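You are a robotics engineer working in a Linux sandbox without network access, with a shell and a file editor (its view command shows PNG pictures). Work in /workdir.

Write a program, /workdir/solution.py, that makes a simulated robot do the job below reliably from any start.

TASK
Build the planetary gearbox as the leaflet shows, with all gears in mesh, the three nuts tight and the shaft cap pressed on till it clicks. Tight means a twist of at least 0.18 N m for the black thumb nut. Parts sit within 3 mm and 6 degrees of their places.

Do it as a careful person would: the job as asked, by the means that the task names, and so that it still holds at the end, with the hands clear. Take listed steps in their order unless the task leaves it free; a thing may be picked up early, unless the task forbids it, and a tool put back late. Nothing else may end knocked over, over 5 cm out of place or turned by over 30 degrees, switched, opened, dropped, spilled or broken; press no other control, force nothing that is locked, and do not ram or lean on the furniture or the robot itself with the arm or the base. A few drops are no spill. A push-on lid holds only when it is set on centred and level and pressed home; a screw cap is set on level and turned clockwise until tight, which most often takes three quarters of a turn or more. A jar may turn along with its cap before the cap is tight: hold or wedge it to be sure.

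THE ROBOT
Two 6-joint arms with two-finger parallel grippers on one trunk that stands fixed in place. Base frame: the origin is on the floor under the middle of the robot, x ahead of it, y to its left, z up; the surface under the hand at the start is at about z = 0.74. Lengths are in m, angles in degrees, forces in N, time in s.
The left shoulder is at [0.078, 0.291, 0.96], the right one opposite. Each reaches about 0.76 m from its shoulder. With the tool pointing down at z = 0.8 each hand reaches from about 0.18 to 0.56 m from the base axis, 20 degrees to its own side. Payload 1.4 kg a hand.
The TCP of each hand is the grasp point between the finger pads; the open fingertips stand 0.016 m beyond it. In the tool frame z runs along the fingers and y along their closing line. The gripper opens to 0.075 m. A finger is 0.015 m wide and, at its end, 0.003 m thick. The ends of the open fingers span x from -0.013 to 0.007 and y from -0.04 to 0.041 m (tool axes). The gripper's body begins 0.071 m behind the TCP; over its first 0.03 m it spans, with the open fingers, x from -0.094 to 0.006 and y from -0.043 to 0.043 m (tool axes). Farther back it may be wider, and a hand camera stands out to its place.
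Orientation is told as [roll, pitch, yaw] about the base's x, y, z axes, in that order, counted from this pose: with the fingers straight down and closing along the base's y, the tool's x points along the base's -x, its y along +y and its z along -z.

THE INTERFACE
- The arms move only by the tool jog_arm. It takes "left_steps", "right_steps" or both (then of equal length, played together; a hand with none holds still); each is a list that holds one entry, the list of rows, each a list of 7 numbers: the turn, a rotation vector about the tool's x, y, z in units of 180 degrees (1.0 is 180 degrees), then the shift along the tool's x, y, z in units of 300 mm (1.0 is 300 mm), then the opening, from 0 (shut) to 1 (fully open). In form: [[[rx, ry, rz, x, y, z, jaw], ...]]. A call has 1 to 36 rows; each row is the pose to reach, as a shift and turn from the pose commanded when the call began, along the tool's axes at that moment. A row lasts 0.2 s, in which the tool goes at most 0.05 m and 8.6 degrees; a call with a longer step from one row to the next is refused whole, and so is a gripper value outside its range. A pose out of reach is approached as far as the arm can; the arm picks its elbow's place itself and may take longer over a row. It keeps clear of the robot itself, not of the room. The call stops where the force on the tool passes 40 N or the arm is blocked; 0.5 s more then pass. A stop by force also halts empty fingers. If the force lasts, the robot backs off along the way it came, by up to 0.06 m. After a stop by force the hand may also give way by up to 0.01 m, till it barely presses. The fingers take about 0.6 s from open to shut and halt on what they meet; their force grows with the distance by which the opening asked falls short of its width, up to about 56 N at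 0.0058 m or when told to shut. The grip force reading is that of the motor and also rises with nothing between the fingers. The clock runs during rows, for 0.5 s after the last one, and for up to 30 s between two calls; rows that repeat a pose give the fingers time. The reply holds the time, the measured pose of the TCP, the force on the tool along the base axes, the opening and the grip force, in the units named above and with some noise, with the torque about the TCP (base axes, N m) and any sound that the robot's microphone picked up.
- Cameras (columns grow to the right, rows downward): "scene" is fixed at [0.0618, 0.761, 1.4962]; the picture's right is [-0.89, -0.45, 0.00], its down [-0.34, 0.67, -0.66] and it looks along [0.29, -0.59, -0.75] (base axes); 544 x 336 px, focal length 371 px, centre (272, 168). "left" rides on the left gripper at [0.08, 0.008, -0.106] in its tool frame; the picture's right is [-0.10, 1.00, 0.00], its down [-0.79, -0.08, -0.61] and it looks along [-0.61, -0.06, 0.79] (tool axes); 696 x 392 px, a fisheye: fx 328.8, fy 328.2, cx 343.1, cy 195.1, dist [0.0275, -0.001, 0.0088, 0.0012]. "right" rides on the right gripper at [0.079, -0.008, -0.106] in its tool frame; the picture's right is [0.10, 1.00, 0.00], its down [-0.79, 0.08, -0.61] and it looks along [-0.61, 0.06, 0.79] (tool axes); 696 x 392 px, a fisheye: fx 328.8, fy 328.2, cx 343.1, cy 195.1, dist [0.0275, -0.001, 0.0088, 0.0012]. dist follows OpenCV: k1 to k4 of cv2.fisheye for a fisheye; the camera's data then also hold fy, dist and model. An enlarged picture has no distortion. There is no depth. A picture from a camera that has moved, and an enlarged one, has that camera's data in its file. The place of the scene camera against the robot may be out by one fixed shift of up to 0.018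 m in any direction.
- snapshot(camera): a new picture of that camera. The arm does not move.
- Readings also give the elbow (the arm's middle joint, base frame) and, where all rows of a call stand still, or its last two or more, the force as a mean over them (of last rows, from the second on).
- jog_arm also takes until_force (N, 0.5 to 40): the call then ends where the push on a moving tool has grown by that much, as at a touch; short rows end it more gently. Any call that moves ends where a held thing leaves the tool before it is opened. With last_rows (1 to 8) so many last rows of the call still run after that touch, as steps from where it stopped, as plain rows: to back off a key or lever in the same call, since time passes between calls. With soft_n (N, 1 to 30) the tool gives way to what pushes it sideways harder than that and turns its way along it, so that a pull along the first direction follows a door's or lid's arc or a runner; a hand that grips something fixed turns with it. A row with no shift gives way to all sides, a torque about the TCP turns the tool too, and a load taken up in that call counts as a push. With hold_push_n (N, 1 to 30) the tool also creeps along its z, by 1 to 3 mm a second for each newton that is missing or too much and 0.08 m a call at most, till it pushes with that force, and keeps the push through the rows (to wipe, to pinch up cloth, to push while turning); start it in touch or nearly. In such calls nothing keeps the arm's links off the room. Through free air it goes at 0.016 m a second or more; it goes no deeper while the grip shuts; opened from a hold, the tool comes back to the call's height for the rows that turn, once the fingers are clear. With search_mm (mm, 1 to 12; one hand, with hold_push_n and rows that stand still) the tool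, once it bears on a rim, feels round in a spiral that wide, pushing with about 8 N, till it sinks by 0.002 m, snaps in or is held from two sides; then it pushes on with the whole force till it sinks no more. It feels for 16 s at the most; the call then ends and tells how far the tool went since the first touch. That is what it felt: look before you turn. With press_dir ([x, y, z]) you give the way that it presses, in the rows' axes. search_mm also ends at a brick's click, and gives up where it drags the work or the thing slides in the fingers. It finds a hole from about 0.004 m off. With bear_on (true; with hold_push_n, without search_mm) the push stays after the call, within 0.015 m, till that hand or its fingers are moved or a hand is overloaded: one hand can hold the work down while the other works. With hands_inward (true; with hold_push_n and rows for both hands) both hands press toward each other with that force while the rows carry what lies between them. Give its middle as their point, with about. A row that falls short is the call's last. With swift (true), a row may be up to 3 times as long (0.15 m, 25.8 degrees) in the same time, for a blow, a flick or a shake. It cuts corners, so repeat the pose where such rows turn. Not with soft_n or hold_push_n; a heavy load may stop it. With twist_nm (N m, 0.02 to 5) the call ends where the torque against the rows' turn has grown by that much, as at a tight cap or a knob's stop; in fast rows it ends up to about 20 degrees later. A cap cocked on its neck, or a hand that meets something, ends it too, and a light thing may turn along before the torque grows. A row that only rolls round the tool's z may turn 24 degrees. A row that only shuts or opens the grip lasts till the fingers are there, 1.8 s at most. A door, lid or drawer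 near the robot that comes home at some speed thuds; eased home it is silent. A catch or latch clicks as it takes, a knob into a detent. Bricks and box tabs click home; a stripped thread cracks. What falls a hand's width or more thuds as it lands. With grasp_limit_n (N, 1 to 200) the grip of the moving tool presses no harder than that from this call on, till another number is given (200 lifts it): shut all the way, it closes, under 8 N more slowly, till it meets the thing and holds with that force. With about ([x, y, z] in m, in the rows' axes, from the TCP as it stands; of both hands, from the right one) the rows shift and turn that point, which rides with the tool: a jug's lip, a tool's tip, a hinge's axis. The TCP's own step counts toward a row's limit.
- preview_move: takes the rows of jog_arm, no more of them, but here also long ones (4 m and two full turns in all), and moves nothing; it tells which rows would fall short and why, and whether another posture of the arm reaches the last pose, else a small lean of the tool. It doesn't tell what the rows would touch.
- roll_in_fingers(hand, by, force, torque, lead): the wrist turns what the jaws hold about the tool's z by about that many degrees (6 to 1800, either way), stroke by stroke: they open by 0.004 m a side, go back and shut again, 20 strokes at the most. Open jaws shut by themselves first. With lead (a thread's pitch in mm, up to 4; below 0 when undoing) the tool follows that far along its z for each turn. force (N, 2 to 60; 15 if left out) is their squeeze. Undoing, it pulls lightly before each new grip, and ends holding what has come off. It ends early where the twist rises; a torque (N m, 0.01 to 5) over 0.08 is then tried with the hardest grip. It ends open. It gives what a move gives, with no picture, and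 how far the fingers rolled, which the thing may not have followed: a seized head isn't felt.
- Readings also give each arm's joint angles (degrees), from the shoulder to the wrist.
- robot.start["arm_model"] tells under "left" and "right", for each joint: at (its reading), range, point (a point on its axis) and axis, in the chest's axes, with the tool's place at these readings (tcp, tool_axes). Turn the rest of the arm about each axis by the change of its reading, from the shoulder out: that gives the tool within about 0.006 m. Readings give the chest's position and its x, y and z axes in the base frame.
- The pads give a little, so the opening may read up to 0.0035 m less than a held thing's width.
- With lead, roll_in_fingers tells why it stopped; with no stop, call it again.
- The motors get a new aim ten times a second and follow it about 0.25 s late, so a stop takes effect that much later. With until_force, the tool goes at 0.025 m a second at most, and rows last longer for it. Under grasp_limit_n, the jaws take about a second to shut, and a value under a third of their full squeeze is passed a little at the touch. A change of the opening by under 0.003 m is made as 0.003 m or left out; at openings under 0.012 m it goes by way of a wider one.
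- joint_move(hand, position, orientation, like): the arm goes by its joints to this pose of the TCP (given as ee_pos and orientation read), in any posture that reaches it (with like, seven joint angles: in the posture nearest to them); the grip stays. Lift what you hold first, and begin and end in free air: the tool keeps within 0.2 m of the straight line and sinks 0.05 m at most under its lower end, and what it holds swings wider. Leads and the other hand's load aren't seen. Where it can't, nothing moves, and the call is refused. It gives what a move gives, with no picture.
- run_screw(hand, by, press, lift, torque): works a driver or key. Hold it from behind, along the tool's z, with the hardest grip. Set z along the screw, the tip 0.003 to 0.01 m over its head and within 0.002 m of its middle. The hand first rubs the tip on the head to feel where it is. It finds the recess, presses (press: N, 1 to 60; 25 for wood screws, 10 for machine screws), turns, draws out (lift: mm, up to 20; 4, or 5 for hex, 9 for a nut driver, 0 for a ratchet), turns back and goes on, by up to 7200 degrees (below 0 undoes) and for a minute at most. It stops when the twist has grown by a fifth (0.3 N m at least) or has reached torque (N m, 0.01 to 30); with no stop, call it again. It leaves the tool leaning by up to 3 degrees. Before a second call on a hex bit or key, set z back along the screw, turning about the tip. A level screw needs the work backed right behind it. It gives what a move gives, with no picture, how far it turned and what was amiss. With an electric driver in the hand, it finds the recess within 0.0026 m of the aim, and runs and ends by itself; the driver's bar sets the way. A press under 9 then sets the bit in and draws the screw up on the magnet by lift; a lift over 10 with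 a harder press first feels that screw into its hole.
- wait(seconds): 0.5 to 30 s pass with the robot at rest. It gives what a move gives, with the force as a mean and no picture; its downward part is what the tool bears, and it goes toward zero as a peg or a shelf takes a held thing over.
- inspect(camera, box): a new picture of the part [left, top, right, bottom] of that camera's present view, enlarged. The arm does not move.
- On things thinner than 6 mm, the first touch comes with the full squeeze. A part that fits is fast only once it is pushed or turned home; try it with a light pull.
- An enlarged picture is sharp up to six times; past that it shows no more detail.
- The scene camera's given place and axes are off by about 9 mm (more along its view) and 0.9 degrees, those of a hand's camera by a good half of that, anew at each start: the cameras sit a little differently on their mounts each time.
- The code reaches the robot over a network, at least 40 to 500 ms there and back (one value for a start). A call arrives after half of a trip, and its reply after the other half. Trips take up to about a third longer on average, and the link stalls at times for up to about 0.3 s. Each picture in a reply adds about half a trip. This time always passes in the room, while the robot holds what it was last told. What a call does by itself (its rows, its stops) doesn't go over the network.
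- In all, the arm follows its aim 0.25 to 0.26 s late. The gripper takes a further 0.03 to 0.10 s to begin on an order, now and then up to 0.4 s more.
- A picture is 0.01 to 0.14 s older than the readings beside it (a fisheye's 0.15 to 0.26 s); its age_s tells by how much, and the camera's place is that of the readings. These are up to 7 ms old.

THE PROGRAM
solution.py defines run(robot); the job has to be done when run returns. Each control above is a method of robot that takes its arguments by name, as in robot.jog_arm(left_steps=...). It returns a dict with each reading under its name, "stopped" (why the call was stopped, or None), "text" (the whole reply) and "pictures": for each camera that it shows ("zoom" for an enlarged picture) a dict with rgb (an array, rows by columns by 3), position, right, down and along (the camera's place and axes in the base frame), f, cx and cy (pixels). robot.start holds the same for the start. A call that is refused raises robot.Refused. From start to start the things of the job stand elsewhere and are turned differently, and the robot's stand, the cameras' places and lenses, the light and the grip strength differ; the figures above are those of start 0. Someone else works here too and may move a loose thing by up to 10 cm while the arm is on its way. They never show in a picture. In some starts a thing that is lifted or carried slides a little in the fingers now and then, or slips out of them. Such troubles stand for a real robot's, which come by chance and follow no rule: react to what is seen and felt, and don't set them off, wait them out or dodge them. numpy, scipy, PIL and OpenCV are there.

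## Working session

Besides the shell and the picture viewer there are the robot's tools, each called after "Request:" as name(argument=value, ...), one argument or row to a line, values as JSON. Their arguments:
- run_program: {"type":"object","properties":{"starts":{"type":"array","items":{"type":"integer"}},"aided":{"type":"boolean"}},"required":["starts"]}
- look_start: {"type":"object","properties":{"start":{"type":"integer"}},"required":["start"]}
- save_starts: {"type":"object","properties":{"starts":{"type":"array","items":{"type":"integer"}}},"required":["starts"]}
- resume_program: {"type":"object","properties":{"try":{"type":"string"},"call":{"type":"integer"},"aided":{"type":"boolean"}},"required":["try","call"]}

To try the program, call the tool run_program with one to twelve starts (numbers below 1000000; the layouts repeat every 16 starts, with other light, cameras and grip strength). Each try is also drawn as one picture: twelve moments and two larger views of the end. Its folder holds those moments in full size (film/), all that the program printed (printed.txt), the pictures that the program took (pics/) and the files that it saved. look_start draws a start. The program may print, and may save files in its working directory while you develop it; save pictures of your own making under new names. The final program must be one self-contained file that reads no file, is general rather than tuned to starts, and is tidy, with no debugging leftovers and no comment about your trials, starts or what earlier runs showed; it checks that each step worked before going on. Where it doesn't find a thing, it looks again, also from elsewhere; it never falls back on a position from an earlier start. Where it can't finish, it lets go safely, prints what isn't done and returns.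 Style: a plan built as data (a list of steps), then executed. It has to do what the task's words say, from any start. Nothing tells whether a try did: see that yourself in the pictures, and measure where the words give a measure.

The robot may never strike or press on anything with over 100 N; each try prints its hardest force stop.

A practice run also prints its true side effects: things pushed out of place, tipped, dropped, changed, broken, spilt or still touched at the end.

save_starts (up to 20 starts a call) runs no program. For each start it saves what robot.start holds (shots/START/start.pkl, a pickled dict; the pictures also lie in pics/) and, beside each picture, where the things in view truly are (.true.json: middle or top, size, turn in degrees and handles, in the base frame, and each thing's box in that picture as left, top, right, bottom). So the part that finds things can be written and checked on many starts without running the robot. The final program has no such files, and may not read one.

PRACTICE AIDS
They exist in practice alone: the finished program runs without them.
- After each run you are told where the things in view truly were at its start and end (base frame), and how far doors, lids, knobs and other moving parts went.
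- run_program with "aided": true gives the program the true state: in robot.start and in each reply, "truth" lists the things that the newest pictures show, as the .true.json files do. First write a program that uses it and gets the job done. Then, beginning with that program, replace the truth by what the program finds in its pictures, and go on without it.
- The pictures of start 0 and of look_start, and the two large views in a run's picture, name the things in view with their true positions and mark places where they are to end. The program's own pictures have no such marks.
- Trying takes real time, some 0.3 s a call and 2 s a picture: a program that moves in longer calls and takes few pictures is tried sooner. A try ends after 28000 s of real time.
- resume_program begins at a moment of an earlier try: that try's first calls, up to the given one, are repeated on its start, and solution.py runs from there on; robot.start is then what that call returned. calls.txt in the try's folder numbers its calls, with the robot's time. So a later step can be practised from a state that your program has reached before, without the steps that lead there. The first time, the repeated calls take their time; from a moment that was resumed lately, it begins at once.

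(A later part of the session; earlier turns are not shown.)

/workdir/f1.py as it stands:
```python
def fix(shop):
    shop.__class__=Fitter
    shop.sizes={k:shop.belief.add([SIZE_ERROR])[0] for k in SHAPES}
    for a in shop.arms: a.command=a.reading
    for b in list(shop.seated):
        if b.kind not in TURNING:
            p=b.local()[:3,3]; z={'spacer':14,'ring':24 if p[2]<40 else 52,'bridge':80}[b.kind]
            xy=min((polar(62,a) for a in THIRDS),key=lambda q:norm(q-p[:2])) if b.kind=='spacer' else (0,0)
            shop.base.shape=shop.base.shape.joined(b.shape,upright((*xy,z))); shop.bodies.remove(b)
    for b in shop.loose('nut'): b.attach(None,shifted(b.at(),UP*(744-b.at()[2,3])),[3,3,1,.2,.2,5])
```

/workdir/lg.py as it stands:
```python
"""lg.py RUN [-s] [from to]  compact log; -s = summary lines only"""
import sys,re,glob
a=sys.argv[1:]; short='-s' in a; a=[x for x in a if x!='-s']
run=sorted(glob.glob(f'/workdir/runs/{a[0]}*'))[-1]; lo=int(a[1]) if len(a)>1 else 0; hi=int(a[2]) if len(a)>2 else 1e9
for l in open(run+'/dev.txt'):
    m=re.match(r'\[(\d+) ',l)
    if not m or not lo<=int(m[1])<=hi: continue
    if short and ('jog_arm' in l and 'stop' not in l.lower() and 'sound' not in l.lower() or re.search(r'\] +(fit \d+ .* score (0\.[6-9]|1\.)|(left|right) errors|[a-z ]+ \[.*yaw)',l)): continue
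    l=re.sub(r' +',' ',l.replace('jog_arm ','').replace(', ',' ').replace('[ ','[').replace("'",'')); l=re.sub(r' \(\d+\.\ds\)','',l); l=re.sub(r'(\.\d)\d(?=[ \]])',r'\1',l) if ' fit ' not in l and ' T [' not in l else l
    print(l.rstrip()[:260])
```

Request:
run_program(
  starts=[19,20,21,22],
  aided=true,
)

```text
start 19: the program ran to its end; ended at 744 s after 349 calls; force stops 0; side effects: none; picture: runs/027_start19/film.png
truly, at the start (base frame, m): gearbox base middle [0.381, 0.171, 0.795], turned -8.0 degrees; red planet carrier middle [0.299, 0.358, 0.758], turned -81.0 degrees; yellow planet carrier middle [0.469, 0.364, 0.767], turned -106.0 degrees; ring gear middle [0.318, 0.517, 0.758], turned -119.0 degrees; planet gear middle [0.287, -0.01, 0.753], turned -90.0 degrees; planet gear middle [0.287, -0.078, 0.753], turned -73.0 degrees; planet gear middle [0.287, -0.146, 0.753], turned -56.0 degrees; ring gear middle [0.467, 0.53, 0.758], turned -91.0 degrees; planet gear middle [0.355, -0.014, 0.753], turned -81.0 degrees; planet gear middle [0.355, -0.082, 0.753], turned -64.0 degrees; planet gear middle [0.355, -0.15, 0.753], turned -47.0 degrees; sun gear middle [0.29, -0.22, 0.767], turned -90.0 degrees; gearbox bridge middle [0.462, -0.185, 0.748], turned -82.0 degrees; crank handle middle [0.489, -0.03, 0.76], turned -68.0 degrees; white spacer middle [0.362, 0.427, 0.749], turned -91.0 degrees; white spacer middle [0.384, 0.378, 0.749], turned -91.0 degrees
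truly, at the end (base frame, m): gearbox base middle [0.345, 0.163, 0.795], turned -8.0 degrees; red planet carrier middle [0.337, 0.16, 0.768], turned -69.0 degrees; yellow planet carrier middle [0.347, 0.17, 0.787], turned 167.0 degrees; ring gear middle [0.337, 0.16, 0.778], turned 112.0 degrees; planet gear middle [0.317, 0.153, 0.774], turned 24.0 degrees; planet gear middle [0.352, 0.192, 0.801], turned -86.0 degrees; planet gear middle [0.367, 0.142, 0.801], turned -29.0 degrees; ring gear middle [0.351, 0.157, 0.806], turned -128.0 degrees; planet gear middle [0.349, 0.193, 0.773], turned -96.0 degrees; planet gear middle [0.368, 0.144, 0.773], turned -35.0 degrees; planet gear middle [0.36, -0.147, 0.753], turned -50.0 degrees; sun gear middle [0.29, -0.22, 0.767], turned -90.0 degrees; gearbox bridge middle [0.462, -0.185, 0.748], turned -82.0 degrees; crank handle middle [0.489, -0.03, 0.76], turned -68.0 degrees; white spacer middle [0.353, 0.225, 0.759], turned 74.0 degrees; white spacer middle [0.394, 0.125, 0.759], turned 75.0 degrees
259 an upper planet : the gearbox isn't seen where it was
291 an upper planet : the gearbox isn't seen where it was
308 an upper planet : the gearbox isn't seen where it was
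325 an upper planet : the gearbox isn't seen where it was
342 an upper planet : the gearbox isn't seen where it was
steps done 14 of 26 cpu 113

start 20: the program ran to its end; ended at 688 s after 334 calls; force stops 0; side effects: none; picture: runs/027_start20/film.png
truly, at the start (base frame, m): gearbox base middle [0.511, 0.107, 0.795], turned -160.0 degrees; red planet carrier middle [0.33, 0.287, 0.758], turned -81.0 degrees; yellow planet carrier middle [0.5, 0.292, 0.767], turned -106.0 degrees; ring gear middle [0.35, 0.446, 0.758], turned -119.0 degrees; planet gear middle [0.33, -0.057, 0.753], turned -94.0 degrees; planet gear middle [0.325, -0.125, 0.753], turned -77.0 degrees; planet gear middle [0.321, -0.192, 0.753], turned -60.0 degrees; ring gear middle [0.499, 0.457, 0.758], turned -91.0 degrees; planet gear middle [0.397, -0.065, 0.753], turned -85.0 degrees; planet gear middle [0.393, -0.133, 0.753], turned -68.0 degrees; planet gear middle [0.389, -0.201, 0.753], turned -51.0 degrees; sun gear middle [0.319, -0.267, 0.767], turned -94.0 degrees; gearbox bridge middle [0.494, -0.242, 0.748], turned -86.0 degrees; crank handle middle [0.543, -0.09, 0.76], turned -98.0 degrees; white spacer middle [0.394, 0.355, 0.749], turned -91.0 degrees; white spacer middle [0.415, 0.306, 0.749], turned -91.0 degrees
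truly, at the end (base frame, m): gearbox base middle [0.345, 0.09, 0.795], turned -148.0 degrees; red planet carrier middle [0.35, 0.084, 0.768], turned 38.0 degrees; yellow planet carrier middle [0.338, 0.087, 0.787], turned -67.0 degrees; ring gear middle [0.337, 0.09, 0.778], turned 92.0 degrees; planet gear middle [0.315, 0.087, 0.773], turned -38.0 degrees; planet gear middle [0.357, 0.118, 0.773], turned -100.0 degrees; planet gear middle [0.349, 0.12, 0.801], turned -70.0 degrees; ring gear middle [0.349, 0.083, 0.806], turned -148.0 degrees; planet gear middle [0.363, 0.067, 0.773], turned -67.0 degrees; planet gear middle [0.317, 0.078, 0.801], turned -129.0 degrees; planet gear middle [0.368, 0.072, 0.801], turned -11.0 degrees; sun gear middle [0.345, 0.09, 0.815], turned -124.0 degrees; gearbox bridge middle [0.352, 0.104, 0.824], turned -28.0 degrees; crank handle middle [0.543, -0.09, 0.76], turned -98.0 degrees; white spacer middle [0.283, 0.087, 0.759], turned -14.0 degrees; white spacer middle [0.378, 0.038, 0.759], turned -74.0 degrees
231 the upper ring gear : the ring isn't seen where it was
steps done 17 of 26 cpu 117

start 21: the program ran to its end; ended at 257 s after 131 calls; force stops 0; side effects: none; picture: runs/027_start21/film.png
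truly, at the start (base frame, m): gearbox base middle [0.58, 0.16, 0.795], turned -19.0 degrees; red planet carrier middle [0.38, 0.371, 0.758], turned -87.0 degrees; yellow planet carrier middle [0.55, 0.359, 0.767], turned -112.0 degrees; ring gear middle [0.417, 0.528, 0.758], turned -125.0 degrees; planet gear middle [0.384, -0.012, 0.753], turned -92.0 degrees; planet gear middle [0.382, -0.08, 0.753], turned -75.0 degrees; planet gear middle [0.38, -0.148, 0.753], turned -58.0 degrees; ring gear middle [0.566, 0.524, 0.758], turned -97.0 degrees; planet gear middle [0.452, -0.018, 0.753], turned -83.0 degrees; planet gear middle [0.45, -0.086, 0.753], turned -66.0 degrees; planet gear middle [0.448, -0.154, 0.753], turned -49.0 degrees; sun gear middle [0.38, -0.222, 0.767], turned -92.0 degrees; gearbox bridge middle [0.554, -0.192, 0.748], turned -84.0 degrees; crank handle middle [0.591, -0.041, 0.76], turned 6.0 degrees; white spacer middle [0.451, 0.433, 0.749], turned -97.0 degrees; white spacer middle [0.467, 0.382, 0.749], turned -97.0 degrees
truly, at the end (base frame, m): gearbox base middle [0.414, 0.163, 0.795], turned -19.0 degrees; red planet carrier middle [0.38, 0.371, 0.758], turned -87.0 degrees; yellow planet carrier middle [0.55, 0.359, 0.767], turned -112.0 degrees; ring gear middle [0.417, 0.528, 0.758], turned -125.0 degrees; planet gear middle [0.384, -0.012, 0.753], turned -92.0 degrees; planet gear middle [0.382, -0.08, 0.753], turned -75.0 degrees; planet gear middle [0.38, -0.148, 0.753], turned -58.0 degrees; ring gear middle [0.566, 0.524, 0.758], turned -97.0 degrees; planet gear middle [0.452, -0.018, 0.753], turned -83.0 degrees; planet gear middle [0.45, -0.086, 0.753], turned -66.0 degrees; planet gear middle [0.448, -0.154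, 0.753], turned -49.0 degrees; sun gear middle [0.38, -0.222, 0.767], turned -92.0 degrees; gearbox bridge middle [0.554, -0.192, 0.748], turned -84.0 degrees; crank handle middle [0.591, -0.041, 0.76], turned 6.0 degrees; white spacer middle [0.455, 0.116, 0.759], turned 108.0 degrees; white spacer middle [0.467, 0.382, 0.749], turned -97.0 degrees
120 a spacer on a post : there was no direct way to bring the spacer to its seat
123 a spacer on a post : there was no direct way to bring the spacer to its seat
126 a spacer on a post : there was no direct way to bring the spacer to its seat
129 a spacer on a post : there was no direct way to bring the spacer to its seat
steps done 4 of 26 cpu 35

start 22: the program ran to its end; ended at 510 s after 237 calls; force stops 0; side effects: none; picture: runs/027_start22/film.png
truly, at the start (base frame, m): gearbox base middle [0.482, 0.09, 0.795], turned 8.0 degrees; red planet carrier middle [0.405, 0.331, 0.758], turned -88.0 degrees; yellow planet carrier middle [0.574, 0.316, 0.767], turned -113.0 degrees; ring gear middle [0.444, 0.487, 0.758], turned -126.0 degrees; planet gear middle [0.387, -0.06, 0.753], turned -90.0 degrees; planet gear middle [0.387, -0.128, 0.753], turned -73.0 degrees; planet gear middle [0.387, -0.196, 0.753], turned -56.0 degrees; ring gear middle [0.594, 0.48, 0.758], turned -98.0 degrees; planet gear middle [0.455, -0.064, 0.753], turned -81.0 degrees; planet gear middle [0.455, -0.132, 0.753], turned -64.0 degrees; planet gear middle [0.455, -0.2, 0.753], turned -47.0 degrees; sun gear middle [0.39, -0.27, 0.767], turned -90.0 degrees; gearbox bridge middle [0.562, -0.235, 0.748], turned -82.0 degrees; crank handle middle [0.605, -0.093, 0.76], turned 51.0 degrees; white spacer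 middle [0.476, 0.391, 0.749], turned -98.0 degrees; white spacer middle [0.491, 0.341, 0.749], turned -98.0 degrees
truly, at the end (base frame, m): gearbox base middle [0.418, 0.091, 0.795], turned 8.0 degrees; red planet carrier middle [0.412, 0.087, 0.768], turned -53.0 degrees; yellow planet carrier middle [0.574, 0.316, 0.767], turned -113.0 degrees; ring gear middle [0.412, 0.087, 0.778], turned 128.0 degrees; planet gear middle [0.415, 0.121, 0.773], turned -111.0 degrees; planet gear middle [0.446, 0.08, 0.779], turned -48.0 degrees; planet gear middle [0.387, -0.196, 0.753], turned -56.0 degrees; ring gear middle [0.594, 0.48, 0.758], turned -98.0 degrees; planet gear middle [0.395, 0.073, 0.773], turned -21.0 degrees; planet gear middle [0.455, -0.132, 0.753], turned -64.0 degrees; planet gear middle [0.455, -0.2, 0.753], turned -47.0 degrees; sun gear middle [0.39, -0.27, 0.767], turned -90.0 degrees; gearbox bridge middle [0.562, -0.235, 0.748], turned -82.0 degrees; crank handle middle [0.605, -0.093, 0.76], turned 51.0 degrees; white spacer middle [0.476, 0.068, 0.759], turned -58.0 degrees; white spacer middle [0.37, 0.053, 0.759], turned -25.0 degrees
226 a lower planet : the planet doesn't sit in its seat
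229 a lower planet : there was no direct way to bring the planet to its seat
232 a lower planet : there was no direct way to bring the planet to its seat
235 a lower planet : there was no direct way to bring the planet to its seat
steps done 9 of 26 cpu 68
```

```bash
cd /workdir; awk 'NR%3==0' mem.log | cut -c1-80; sed -i "s/shop.loose('nut')/[b for b in shop.bodies if b.kind=='nut']/" f1.py; for s in 19 20 21 22; do echo == $s; python lg.py 027_start$s -s | grep -E "STEP|TROUBLE|WAY|lower|sits|stopped|heard|hand " | cut -c1-150 | awk '{printf "%s | ", $0; if ($0 ~ /sits|TROUBLE/) printf "\n"}' | sed -e 's/\[[0-9]* [0-9]*s\] \(WAY\|lower\|sits\)/\1/g' | cut -c1-330; done
```

```text
23:18:18 Mem: 3984 679 3190 13 336 3304 0.85 0.28 0.10 2/148 4704
23:21:18 Mem: 3984 549 3268 13 391 3435 0.37 0.35 0.16 2/143 4731
23:24:18 Mem: 3984 620 3291 13 298 3364 0.77 0.45 0.23 5/143 4751
23:27:18 Mem: 3984 516 3448 13 245 3468 0.39 0.39 0.24 2/139 4779
== 19
[0 0s] STEP 0 finding the parts | [62 89s] STEP 1 standing the base within reach | WAY (base left 10) cost 0.0 | [75 113s] STEP 2 a spacer on a post | WAY (spacer left 10) cost 1.9 | lower 78.0 [-0.2 -0.0 -0.3 0.2 -0.1 -0.1] | lower 13.104049692265438 [0.3 0.3 1.0 0.1 -0.3 -0.0] | sits spacer [0.0 0.0 0. 0.0 -0.0 -0. ] | 
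[90 141s] STEP 3 a spacer on a post | WAY (spacer left 10) cost 1.9 | lower 78.0 [0. 0.6 -0.4 0.1 0.1 0.2] | lower 12.796449760029015 [-0.6 0.1 1.5 0.1 -0.1 0.0] | sits spacer [0.1 -0.2 -0.0 0.0 0.0 0. ] | 
[107 179s] STEP 4 a spacer on a post | WAY (spacer left 10) cost 1.9 | lower 78.0 [0.3 -1. -0.1 0.0 0.0 0.1] | lower 12.417425458955618 [0.5 0.4 0.6 0.2 -0.2 -0.0] | sits spacer [0.1 -0.2 -0.0 0.0 0.0 0. ] | 
[124 216s] STEP 5 the red carrier on the shaft | WAY (red carrier left 0) cost 2.8 | lower 88.0 [-0.0 0.0 -0.3 0.0 -0.0 0.0] | lower 14.133294345060865 [0.4 -0.3 0.9 0.0 0.0 0.1] | sits red carrier [0.1 0.1 -0. -0.0 0.0 0. ] | 
[139 244s] STEP 6 the lower ring gear | WAY (ring left 10) cost 0.3 | lower 68.0 [-0.5 -0.4 -0.7 -0.1 0.1 0.0] | lower 1.4794542899014287 [0.0 -0.3 1.6 -0.1 0.1 -0.0] | sits ring [-0.1 -0.3 -0.1 -0.0 0.0 -0. ] | 
[154 277s] STEP 7 a lower planet | WAY (planet left 10) cost 0.0 | lower 10.0 [0.0 -0.6 -0.1 0.2 0.0 -0.0] | lower 0.0 [0.0 -0.7 -0.0 0.1 -0.1 -0.0] | sits planet [-0.1 0.3 -0.1 -0.3 -0.0 0. ] | 
[174 312s] STEP 8 a lower planet | WAY (planet left 10) cost 0.0 | lower 10.0 [0.3 -0.4 -0.6 0.0 -0.0 -0.2] | lower 0.0 [0.1 -0.2 -0.6 -0. 0.0 0.0] | sits planet [0.0 -0.0 -0.0 -0.0 -0.1 -0. ] | 
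[189 342s] STEP 9 a lower planet | WAY (planet left 10) cost 0.8 | lower 10.0 [-0.2 0.2 -0.2 -0.3 -0.1 -0.0] | lower 5.420527404009736 [-0.8 0.0 0.3 0.0 0.1 -0.2] | sits planet [-0.1 0.2 -0.0 -0.0 -0.1 0. ] | 
[204 371s] STEP 10 the yellow carrier | WAY (yellow carrier left 10) cost 0.0 | lower 78.0 [-0.2 -0.2 0.0 0.1 0.0 -0.0] | lower 0.0 [-0.1 -0.2 1.0 0.1 0.0 0.0] | sits yellow carrier [-0.2 0.0 0. -0.0 -0.0 0. ] | 
[219 402s] STEP 11 the upper ring gear | WAY (ring left 10) cost 0.0 | lower 40.0 [0.0 -0.3 -0.5 -0.0 0.1 -0.0] | lower 0.0 [0.0 -0.4 1. 0.0 -0.1 0.0] | sits ring [-0.0 -0.2 -0.1 0.0 -0.0 0. ] | 
[234 433s] STEP 12 an upper planet | WAY (planet left 10) cost 0.0 | lower 10.0 [-0.5 0.6 -0.0 -0.0 -0.1 0.1] | lower 0.0 [0.1 -0.2 0.1 0.0 -0.2 0.0] | sits planet [0.0 0.1 -0.0 -0.1 -0.0 0. ] | 
[251 467s] STEP 13 an upper planet | WAY (planet right 20) cost 0.7 | [259 492s] TROUBLE Trouble("the gearbox isnt seen where it was") | 
[259 492s] STEP 13 an upper planet 1 | WAY (planet left 20) cost 0.7 | lower 10.0 [0.1 -1.1 -1.1 -0.1 0.0 -0.0] | lower 1.9986200064581823 [-0.3 -0.7 0.2 -0.0 0.0 -0.0] | sits planet [-0.1 -0.1 0.0 -0.0 -0.0 -0. ] | 
[283 545s] STEP 14 an upper planet | WAY (planet right 20) cost 0.7 | [291 570s] TROUBLE Trouble("the gearbox isnt seen where it was") | 
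[291 570s] STEP 14 an upper planet 1 | WAY (planet right 20) cost 0.7 | [308 621s] TROUBLE Trouble("the gearbox isnt seen where it was") | 
[308 621s] STEP 14 an upper planet 2 | WAY (planet right 20) cost 0.7 | [325 672s] TROUBLE Trouble("the gearbox isnt seen where it was") | 
[325 672s] STEP 14 an upper planet 3 | WAY (planet right 20) cost 0.7 | [342 722s] TROUBLE Trouble("the gearbox isnt seen where it was") | 
== 20
[0 0s] STEP 0 finding the parts | [60 96s] STEP 1 standing the base within reach | WAY (base left 20) cost 0.7 | [73 121s] STEP 2 a spacer on a post | WAY (spacer left 10) cost 1.9 | lower 78.0 [0.4 -0.2 -0.1 0. -0.0 -0.0] | lower 13.263258017231616 [0.5 -0.2 1.1 0.2 -0.0 0.0] | sits spacer [0.0 -0.1 0.0 0.0 -0. 0. ] | 
[90 154s] STEP 3 a spacer on a post | WAY (spacer left 10) cost 1.9 | lower 78.0 [-0.7 0.0 0.7 -0.3 -0.0 -0.0] | lower 13.356360247258651 [0.1 0.0 -0.1 0.2 0.2 0.1] | sits spacer [-0.1 0.0 0.0 0.0 -0.0 0. ] | 
[105 185s] STEP 4 a spacer on a post | WAY (spacer left 10) cost 1.9 | lower 78.0 [-0.2 0.1 -0.8 -0.0 -0.0 -0.2] | lower 13.236802178762929 [0.3 0.2 -0.4 -0.0 -0.0 -0.1 ] | sits spacer [-0.0 0.1 -0.0 0.0 -0.0 0. ] | 
[120 216s] STEP 5 the red carrier on the shaft | WAY (red carrier left 0) cost 2.8 | lower 88.0 [0.4 -0.4 -1.1 0.0 -0.1 0.0] | lower 14.651935043379611 [-0.0 0.0 0.2 0. -0.0 -0.2] | sits red carrier [0.0 0.0 0.0 0.0 -0.0 -0. ] | 
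[135 248s] STEP 6 the lower ring gear | WAY (ring left 10) cost 0.3 | lower 68.0 [0.1 -0.2 -0.5 -0.2 -0.0 0.2] | lower 1.0158653750607263 [0.4 0.2 0.1 -0.2 0.0 0.0] | sits ring [0.1 0.2 -0.0 -0.0 0.0 -0. ] | 
[154 286s] STEP 7 a lower planet | WAY (planet left 10) cost 0.0 | lower 10.0 [-1.2 -0.3 -1.6 -0.1 -0.1 0.1] | lower 0.0 [0.2 -0.0 0.2 -0.0 -0.3 -0.2] | sits planet [0.2 -0.1 0.0 -0.0 0.0 -0. ] | 
[171 318s] STEP 8 a lower planet | WAY (planet right 10) cost 0.3 | lower 10.0 [-0.0 -0.1 0.5 -0.1 -0.1 0.2] | lower 0.0 [0.3 -0.1 0.7 -0.0 -0.1 0.1] | sits planet [-0.2 -0.0 -0.0 0.0 -0.0 -0. ] | 
[191 358s] STEP 9 a lower planet | WAY (planet left 20) cost 1.5 | lower 10.0 [-0.7 -0.3 0.1 -0.0 0.2 0.0] | lower 4.4345162304860075 [-1.4 0.3 4.4 -0.0 -0.0 -1.4] | lower 4.4345162304860075 [-2.6 -8.6 1.1 -1.8 0.6 0.5 ] | sits planet [0.1 -0.2 0.1 0.0 0.0 0. ] | 
[208 403s] STEP 10 the yellow carrier | WAY (yellow carrier left 10) cost 0.0 | lower 78.0 [0.6 -0.2 1.2 -0.0 0.4 0.2] | lower 0.0 [-0.3 0.9 0.5 0.5 0.1 0. ] | sits yellow carrier [0.0 0.3 -0.0 -0.0 -0.0 0. ] | 
[223 438s] STEP 11 the upper ring gear | WAY (ring left 10) cost 0.0 | [231 460s] TROUBLE Trouble("the ring isnt seen where it was") | 
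[231 460s] STEP 11 the upper ring gear 1 | WAY (ring left 10) cost 0.0 | lower 40.0 [0.6 -0.3 -0.6 -0.1 0.0 -0.0] | lower 0.0 [0.2 -0.0 -0.1 -0.1 -0.1 -0.0] | sits ring [0.1 -0.2 -0.0 0.0 -0.0 0. ] | 
[254 504s] STEP 12 an upper planet | WAY (planet right 10) cost 0.0 | lower 10.0 [0.5 -0.5 -0.7 0.0 -0.0 -0.0] | lower 0.0 [-0.5 -1.2 0.0 0.3 0.0 0.0] | sits planet [0.1 -0.1 -0.0 0.0 -0.0 -0. ] | 
[270 540s] STEP 13 an upper planet | WAY (planet right 20) cost 1.0 | lower 10.0 [-0.2 -0.0 -0.3 0.0 0.2 0.1 ] | lower 2.4338762366418347 [-0.3 -0.1 -0.1 -0.1 0.2 0.1] | sits planet [0.1 -0.0 -0.0 0.0 -0.0 -0. ] | 
[285 578s] STEP 14 an upper planet | WAY (planet right 20) cost 1.3 | lower 10.0 [-0.1 0.2 -1.2 -0.2 -0.0 0.1] | lower 0.22440318085975983 [-0.1 -0.5 0.0 -0.3 -0.1 0.2] | sits planet [-0.1 0.1 -0.1 -0.1 -0.0 -0. ] | 
[300 617s] STEP 15 the sun gear | WAY (sun right 10) cost 0.1 | lower 50.0 [-0.0 -0.0 -1.7 -0.0 0.1 0.1] | lower 0.0 [-0.0 -0.0 1.6 0.1 -0.0 0.1 ] | sits sun [-0.2 0.1 0.0 0.0 0. -0. ] | 
[315 649s] STEP 16 the bridge | WAY (bridge right 10) cost 0.0 | lower 12.0 [-0.1 0.3 -1.1 0.1 0.0 0.1] | lower 0.0 [-0. 0.5 0.3 0.2 -0.0 0.1] | sits bridge [-0. -0.0 0.0 -0.0 0.0 -0. ] | 
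== 21
[0 0s] STEP 0 finding the parts | [76 140s] STEP 1 standing the base within reach | WAY (base left 20) cost 1.2 | [90 170s] STEP 2 a spacer on a post | WAY (spacer left 10) cost 1.9 | lower 78.0 [0.3 0.1 -0.2 -0.2 0.1 0.0] | lower 13.19290611785102 [0.2 0.1 0.2 -0.0 -0.2 -0.0] | sits spacer [-0.2 -0.0 0.0 0.0 0.0 0. ] | 
[105 204s] STEP 3 a spacer on a post | WAY (spacer left 10) cost 1.9 | lower 78.0 [0.8 0.2 -0.1 -0.0 0.0 -0.1] | lower 12.813865897153233 [1.2 0.1 0.0 0.0 -0.3 -0.3 ] | sits spacer [0.1 0.1 0.0 -0.0 0.0 0. ] | 
[120 239s] STEP 4 a spacer on a post | WAY None cost inf | WAY None cost inf | [120 239s] TROUBLE Trouble(there was no direct way to bring the spacer to its seat) | 
[120 239s] STEP 4 a spacer on a post 1 | WAY None cost inf | WAY None cost inf | [123 244s] TROUBLE Trouble(there was no direct way to bring the spacer to its seat) | 
[123 244s] STEP 4 a spacer on a post 2 | WAY None cost inf | WAY None cost inf | [126 248s] TROUBLE Trouble(there was no direct way to bring the spacer to its seat) | 
[126 248s] STEP 4 a spacer on a post 3 | WAY None cost inf | WAY None cost inf | [129 252s] TROUBLE Trouble(there was no direct way to bring the spacer to its seat) | 
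== 22
[0 0s] STEP 0 finding the parts | [84 155s] STEP 1 standing the base within reach | WAY (base left 10) cost 0.4 | [98 186s] STEP 2 a spacer on a post | WAY (spacer left 10) cost 1.9 | lower 78.0 [0.5 0.5 0.4 0.0 -0.1 -0.0] | lower 12.690547546927517 [0.8 0.2 0.1 0.3 0.0 0.2 ] | sits spacer [0.2 0.0 0.0 0.0 0.0 0. ] | 
[113 220s] STEP 3 a spacer on a post | WAY (spacer left 10) cost 1.9 | lower 78.0 [0.1 0.2 0.1 0.2 -0.2 -0.0] | lower 12.611127379429723 [-1.1 0.6 1.6 0.0 -0.2 -0.1] | sits spacer [-0.0 -0.2 0.0 0.0 0.0 0. ] | 
[130 257s] STEP 4 a spacer on a post | WAY (spacer left 20) cost 2.1 | lower 78.0 [0.7 0. -0.8 0.1 -0.0 0.0] | lower 9.03918770058982 [0.0 0.2 0.8 0.0 -0.1 -0. ] | sits spacer [0.0 -0.1 0.0 0.0 0.0 0. ] | 
[145 293s] STEP 5 the red carrier on the shaft | WAY (red carrier left 20) cost 2.5 | lower 88.0 [-0.1 0.7 0.2 0.0 0.0 0.2 ] | lower 11.60606066430742 [0.1 0.3 1.6 -0.1 0.1 0.2] | sits red carrier [-0.1 -0.1 -0.0 0.0 -0.0 -0. ] | 
[162 330s] STEP 6 the lower ring gear | WAY (ring left 10) cost 0.3 | lower 68.0 [-0.1 -0.6 0.3 -0.1 -0.0 0.0] | lower 1.6399138795601043 [0.4 -0.4 1.2 -0.1 -0.1 0.0] | sits ring [0.1 -0.2 -0.1 0.0 -0.0 -0. ] | 
[179 370s] STEP 7 a lower planet | WAY (planet left 20) cost 0.9 | lower 10.0 [0.5 0.3 0.0 0.1 -0.2 0.1] | lower 0.0 [-0.6 0.4 0.7 -0.0 0.1 0.4] | sits planet [-0.0 0.1 -0.0 -0.0 -0.1 0. ] | 
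[194 404s] STEP 8 a lower planet | WAY (planet right 20) cost 0.9 | lower 10.0 [0.1 1. 0.9 0.1 -0.1 0.0] | lower 1.1783807238080382 [0.2 0.1 1.0 -0.4 -0.1 0.1] | sits planet [-0.1 -0.3 0.0 -0. -0.0 -0. ] | 
[210 444s] STEP 9 a lower planet | WAY (planet left 20) cost 4.7 | lower 10.0 [0.2 -0.3 0.2 0.2 -0.0 0.0] | sits planet [0.1 -0.1 6.1 -3.3 -2.1 -0. ] | 
[226 486s] TROUBLE Trouble("the planet doesnt sit in its seat") | 
[226 486s] STEP 9 a lower planet 1 | WAY None cost inf | WAY None cost inf | [229 491s] TROUBLE Trouble(there was no direct way to bring the planet to its seat) | 
[229 491s] STEP 9 a lower planet 2 | WAY None cost inf | WAY None cost inf | [232 497s] TROUBLE Trouble(there was no direct way to bring the planet to its seat) | 
[232 497s] STEP 9 a lower planet 3 | WAY None cost inf | WAY None cost inf | [235 502s] TROUBLE Trouble(there was no direct way to bring the planet to its seat) | 
```

```bash
cd /workdir && cat cfg.py && wc -l src/*.py *.py && cat src/j_work.py
```

```text
if t0>1: resume='014_start16/state_15_c337.pkl'; fix='f1.py'
else: stop=17
    81 src/a_geom.py
   147 src/b_shape.py
    61 src/c_parts.py
   189 src/d_fit.py
    86 src/e_hand.py
   266 src/f_arm.py
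    64 src/g_spots.py
   209 src/h_scene.py
    97 src/i_ways.py
   248 src/j_work.py
    93 src/k_fasten.py
    55 src/m_plan.py
    16 build.py
     2 cfg.py
    62 dev.py
   172 e1.py
     5 ed.py
    13 f1.py
     8 gv.py
    64 hooks.py
    10 lg.py
    50 load.py
    28 m_collect.py
    31 m_dev.py
    12 m_survey.py
    16 m_wig.py
     7 m_x.py
    32 mk.py
    12 mont.py
  1717 solution.py
    20 t1.py
    17 t10.py
    32 t11.py
    20 t2.py
    54 t3.py
    17 t4.py
    15 t5.py
    23 t6.py
    20 t7.py
     8 t8.py
    53 t9.py
    19 x1.py
    17 x2.py
    23 x3.py
    32 x4.py
    26 x5.py
    26 x_cap.py
    22 z_main.py
  4297 total
# ------------------------------------------------------------------ taking parts and putting them in their seats

IN_HAND = [0.5, 0.5, 0.4, 0.7, 0.7, 1.5]
SLID = [3, 3, 3, 5, 5, 5]
SEATED = [0.3, 0.3, 0.25, 0.3, 0.3, 0.3]
UNSEATED = [0.5, 0.5, 6, 3, 3, 10]
TURNING = ("red carrier", "yellow carrier", "planet", "sun", "crank", "nut", "cap")
HOPS = [(0, 0), (0, 0), (-2, 0), (2, 0), (0, 2), (0, -2), (-4, 0), (4, 0)]  # ahead and aside, where a hole is missed
ANY_YAW = range(0, 360, 15)
SLOW = 12.0


class Workshop(Scene):
    """The moves that the building is made of."""

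    def __init__(self, robot, kinds):
        super().__init__(robot, kinds)
        self.seated, self.vacant = [], []

    def rise(self, arm, level=SAFE):
        tool = arm.at()
        if tool[2, 3] < level - 2:
            arm.move(shifted(tool, UP * (level - tool[2, 3])), stride=SLOW, rest=2)

    def grasp(self, arm, body, grip):
        """Looks at a part from just above, goes down and shuts the fingers on it."""
        self.use(arm).opening = grip.width + OPEN_TO_TAKE
        planned, clear = body.at(), UP * (body.shape.height - grip.tips + 12)
        self.travel(arm, shifted(planned @ grip.hold, clear + 12 * UP), rest=2)
        if not self.track(arm, self.view_of(arm, body, 25), body, PUSHED):
            self.locate(body, PUSHED)
            raise Trouble(f"the {body.kind} isn't seen where it was")
        tool = body.at() @ grip.hold
        if norm(difference(tool, planned @ grip.hold)) > 14:
            raise Trouble(f"the {body.kind} has been moved")
        arm.move(shifted(tool, clear), tool, stride=8, rest=2, until_force=30)
        arm.set_opening(0)
        if not arm.holds(grip.width) or abs(arm.at()[2, 3] - tool[2, 3]) > 5:
            arm.set_opening(grip.width + OPEN_TO_TAKE)
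            self.rise(arm)
            self.belief.loosen(body.slot, PUSHED)
            raise Trouble(f"the grip on the {body.kind} missed")

    def take(self, arm, body, grip):
        self.grasp(arm, body, grip)
        body.gripped(arm, apply(grip.hold, NIP), IN_HAND)
        arm.load, arm.grip = body, grip

    def carry(self, arm, to):
        """Takes the held part up over all things, and across until it hangs over a pose."""
        over_all = TABLE + SHAFT_TOP + 12
        self.rise(arm, arm.at()[2, 3] + over_all - arm.load.at()[2, 3])
        self.travel(arm, shifted(to, UP * (over_all - to[2, 3])) @ inverse(arm.load.local()), rest=2)

    def let_go(self, arm, host, at, sigmas):
        body, arm.load = arm.load, None
        arm.set_opening(arm.grip.width + OPEN_TO_LEAVE)
        body.attach(host, at, sigmas)
        self.rise(arm)

    def spare_seats(self, body):
        """The places on the table where parts have lain that are free and have room for this one."""
        others = [other for other in self.bodies if other is not body]
        return [Seat(None, home[:3, 3], ANY_YAW if radius > body.shape.radius + 5 else [yaw_of(home)], home[2, 3])
                for home, radius in [(body.home, body.shape.radius), *self.vacant] if radius >= body.shape.radius
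                and not any(norm(other.at()[:2, 3] - home[:2, 3]) < min(radius, other.shape.radius) + 15 for other in others)]

    def put_aside(self, arm, seats):
        """Sets the held part down on the table, in the easiest of some places."""
        body = arm.load
        room = Room([other for other in self.bodies if other is not body])
        rated = [(*room.landing(arm, inverse(body.local()), arm.grip.width, seat), seat) for seat in seats]
        cost, yaw, _, seat = min(rated, key=lambda entry: entry[0], default=(np.inf, 0, 0, None))
        if cost == np.inf:
            raise Trouble(f"there is no place to put the {body.kind} down")
        self.carry(arm, seat.at(yaw))
        arm.move(seat.at(yaw, 14) @ inverse(body.local()), stride=20)
        arm.move(seat.at(yaw, -1) @ inverse(body.local()), stride=3, rest=2, until_force=20)
        self.let_go(arm, None, seat.at(yaw), [3, 3, 1, 0.2, 0.2, 5])

    def free_spot(self, wish):
        """The place nearest to a wish where the base has bare table all round it, or None."""
        self.travel(self.use(self.left), self.vantage(self.left, wish, 350), rest=2)
        overview = Overview(self.left)
        hues = cv2.medianBlur(overview.rgb, 9) + 1.0
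        hues /= hues.sum(2, keepdims=True)
        from_base = norm(GROUND[..., :2] - self.base.at()[:2, 3])
        around = overview.valid & (np.abs(from_base - 92) < 6)
        if not around.any():
            return None
        bare = (overview.valid & (norm(hues - np.median(hues[around], axis=0)) < 0.04)) | (from_base < 88)
        room = CELL * cv2.distanceTransform(bare.astype(np.uint8), cv2.DIST_L2, 5)
        best = np.unravel_index((norm(GROUND - wish) + 6 * np.maximum(92 - room, 0)).argmin(), room.shape)
        return GROUND[best] if room[best] > 80 else None

    def draw_base_near(self):
        """Sets the base down where both arms reach all over it, unless it stands there."""
        at = self.base.at()
        nearest = min(body.home[0, 3] for body in self.bodies)
        wish = np.array([max(nearest + 35, 330), self.base.home[1, 3], TABLE])
        spot = self.free_spot(wish) if at[0, 3] > wish[0] + 25 or abs(at[1, 3] - wish[1]) > 40 else None
        if spot is None or norm(spot[:2] - at[:2, 3]) < 15:
            return
        seat = Seat(None, np.r_[spot[:2], at[2, 3]], [yaw_of(at)], at[2, 3])
        way = best_way(self.arms, self.bodies, [self.base], [seat])
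        if way is None:
            raise Trouble("the base is out of reach")
        _, arm, grip, _ = way
        self.take(arm, self.base, grip)
        end = seat.at(seat.yaws[0]) @ grip.hold
        arm.move(shifted(arm.at(), 14 * UP), stride=5)
        arm.move(shifted(end, 12 * UP), stride=SLOW)
        arm.move(end, stride=3, rest=2)
        at = self.base.at()
        self.let_go(arm, None, upright(np.r_[at[:2, 3], seat.place[2]], yaw_of(at)), [4, 4, 1, 0.15, 0.15, 3])
        if not self.locate(self.base, PUSHED):
            raise Trouble("the base didn't get where it was to go")

    def watch(self, arm, seat, body):
        """Takes one picture of the gearbox and a part. Returns whether the part was seen."""
        for part in self.seated:
            self.belief.loosen(part.slot, [0.05, 0.05, 0, 0, 0, 1.0 if part.kind in TURNING else 0.05])
        self.belief.loosen(self.base.slot, [0.3, 0.3, 0, 0, 0, 0.2])
        middle = 0.65 * apply(body.at(), UP * body.shape.height / 3) + 0.35 * apply(self.base.at(), 40 * UP)
        view = arm.look(middle, 80)
        if not self.track(arm, view, self.base, PUSHED):
            raise Trouble("the gearbox isn't seen where it was")
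        if seat.host is not self.base:
            self.track(arm, view, seat.host, [0, 0, 0, 0, 0, 15])
        return self.track(arm, view, body, SLID if body is arm.load else UNSEATED)

    def line_up(self, arm, seat, yaw, above):
        """Brings the held part to a height over its seat, looking and correcting until it is there."""
        body = arm.load
        for attempt in range(4):
            if not self.watch(arm, seat, body):
                raise Trouble(f"the {body.kind} isn't seen in the hand")
            miss = difference(body.at(), seat.at(yaw, above))
            dlog("miss", miss)
            if norm(miss[:2]) < 0.9 + 0.2 * attempt and -2.5 < miss[2] < 4.5 and norm(miss[3:]) < 2:
                return
            if attempt:
                arm.make_up_for_lag()
            goal = seat.at(yaw, above) @ inverse(body.local())
            arm.move(shifted(goal, UP * max(miss[2], 0)), goal, stride=SLOW, rest=3)

    def insert(self, arm, seat):
        """Carries the held part over its seat and slides it on as far as the hand can follow. Returns its yaw."""
        body = arm.load
        room = Room([other for other in self.bodies if other is not body])
        cost, yaw, above = room.landing(arm, inverse(body.local()), arm.grip.width, seat)
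        if cost == np.inf:
            raise Trouble(f"the {body.kind} can't be brought to its seat as it is held")

        def tool(height, turn=0.0):
            return seat.at(yaw + turn, height) @ inverse(body.local())

        def lower(height, *stations, **options):
            """Whether the part gets down to a height."""
            arm.move(*stations, rest=2, until_force=28, **options)
            dlog("lower", height, difference(body.at(), seat.at(yaw, height)))
            return difference(body.at(), seat.at(yaw, height))[2] < 3

        self.carry(arm, seat.at(yaw))
        entered = max(above, seat.depth() - 8)
        for ahead, aside in HOPS:
            self.line_up(arm, seat, yaw, seat.depth() + 5)
            hop = spin(UP * angles_of(arm.at())[0]) @ (ahead, aside, 0)
            if lower(entered, shifted(tool(seat.depth() + 3), hop), shifted(tool(entered - 1), hop), stride=2.5):
                break
            arm.move(shifted(arm.aim(), UP * (seat.depth() + 7 - entered)), stride=5, rest=2)
        else:
            raise Trouble(f"the {body.kind} doesn't slide on")
        if entered > above + 1:
            self.belief.loosen(body.slot, [1, 1, 0.5, 0.5, 0.5, 0.5])
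            self.watch(arm, seat, body)
            dlog("entered", difference(body.at(), seat.at(yaw, entered)))
            if not lower(above, tool(above), stride=5) and body.kind in TURNING:
                lower(above, *(tool(above + 2, turn) for turn in (-6, 6, -12, 12, 0)), tool(above), swing=3)
        return yaw

    def sits(self, arm, seat, body):
        """Whether a part is seen to be down in its seat."""
        if not self.watch(arm, seat, body) and not self.locate(body, UNSEATED):
            return False
        miss = difference(body.at(), seat.at(yaw_of(body.local())))
        dlog("sits", body.kind, miss)
        return norm(miss[:2]) < 2.5 and -4 < miss[2] < 2.2 and norm(miss[3:5]) < 6

    def fit(self, kind, seats_of):
        """Takes a part of a kind and puts it into one of its seats that is still free."""
        self.find(kind)
        seats = [seat for seat in seats_of(self) if all(norm(body.at()[:3, 3] - seat.at(0)[:3, 3]) > 9
                                                        for body in self.seated if body.kind == kind)]
        loose = [body for body in self.bodies if body.kind == kind and body not in self.seated]
        body = min(loose, key=lambda body: norm(body.at()[:2, 3] - self.base.at()[:2, 3]))
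        way = best_way(self.arms, self.bodies, [body], seats)
        if way is None:
            self.relay(body)
            raise Trouble(f"there was no direct way to bring the {kind} to its seat")
        _, arm, grip, seat = way
        self.take(arm, body, grip)
        arm.heard.clear()
        yaw = self.insert(arm, seat)
        self.let_go(arm, seat.host, seat.at(yaw), np.add(SEATED, [0, 0, 0, 0, 0, 4 if kind in TURNING else 0]))
        if not self.sits(arm, seat, body):
            raise Trouble(f"the {kind} doesn't sit in its seat")
        self.seated.append(body)
        self.vacant.append((body.home, body.shape.radius))
        body.seat = seat
        if kind not in TURNING:
            self.base.shape = self.base.shape.joined(body.shape, upright(seat.place))
            self.bodies.remove(body)

    def relay(self, body):
        """Moves a part to a place where it is easier to take."""
        seats = [seat for seat in self.spare_seats(body) if norm(seat.place - body.at()[:3, 3]) > 20]
        way = best_way(self.arms, self.bodies, [body], seats)
        if way is not None:
            self.take(way[1], body, way[2])
            self.put_aside(way[1], [way[3]])

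    def recover(self):
        """After a trouble: gets the hands empty and up, and makes sure of the gearbox."""
        arm = self.working
        if arm.load and not arm.holds(arm.grip.width):
            body, arm.load = arm.load, None
            body.attach(None, upright((*body.at()[:2, 3], TABLE), yaw_of(body.at())), UNKNOWN_PLACE)
            self.lose(body)
        if arm.load:
            self.put_aside(arm, self.spare_seats(arm.load))
        arm.set_opening(max(arm.gap + OPEN_TO_LEAVE, 30))
        self.rise(arm)
        if self.base in self.missing or not self.locate(self.base, PUSHED):
            self.find("base")

    def leave(self):
        """Puts down what is held and takes the hands clear."""
        arm = self.working
        try:
            if arm.load and arm.holds(arm.grip.width):
                self.put_aside(arm, self.spare_seats(arm.load))
        except Trouble as trouble:
            print(trouble)
        arm.load = None
        arm.set_opening(arm.gap + OPEN_TO_LEAVE)
        self.rise(arm)
        self.park(arm)
```

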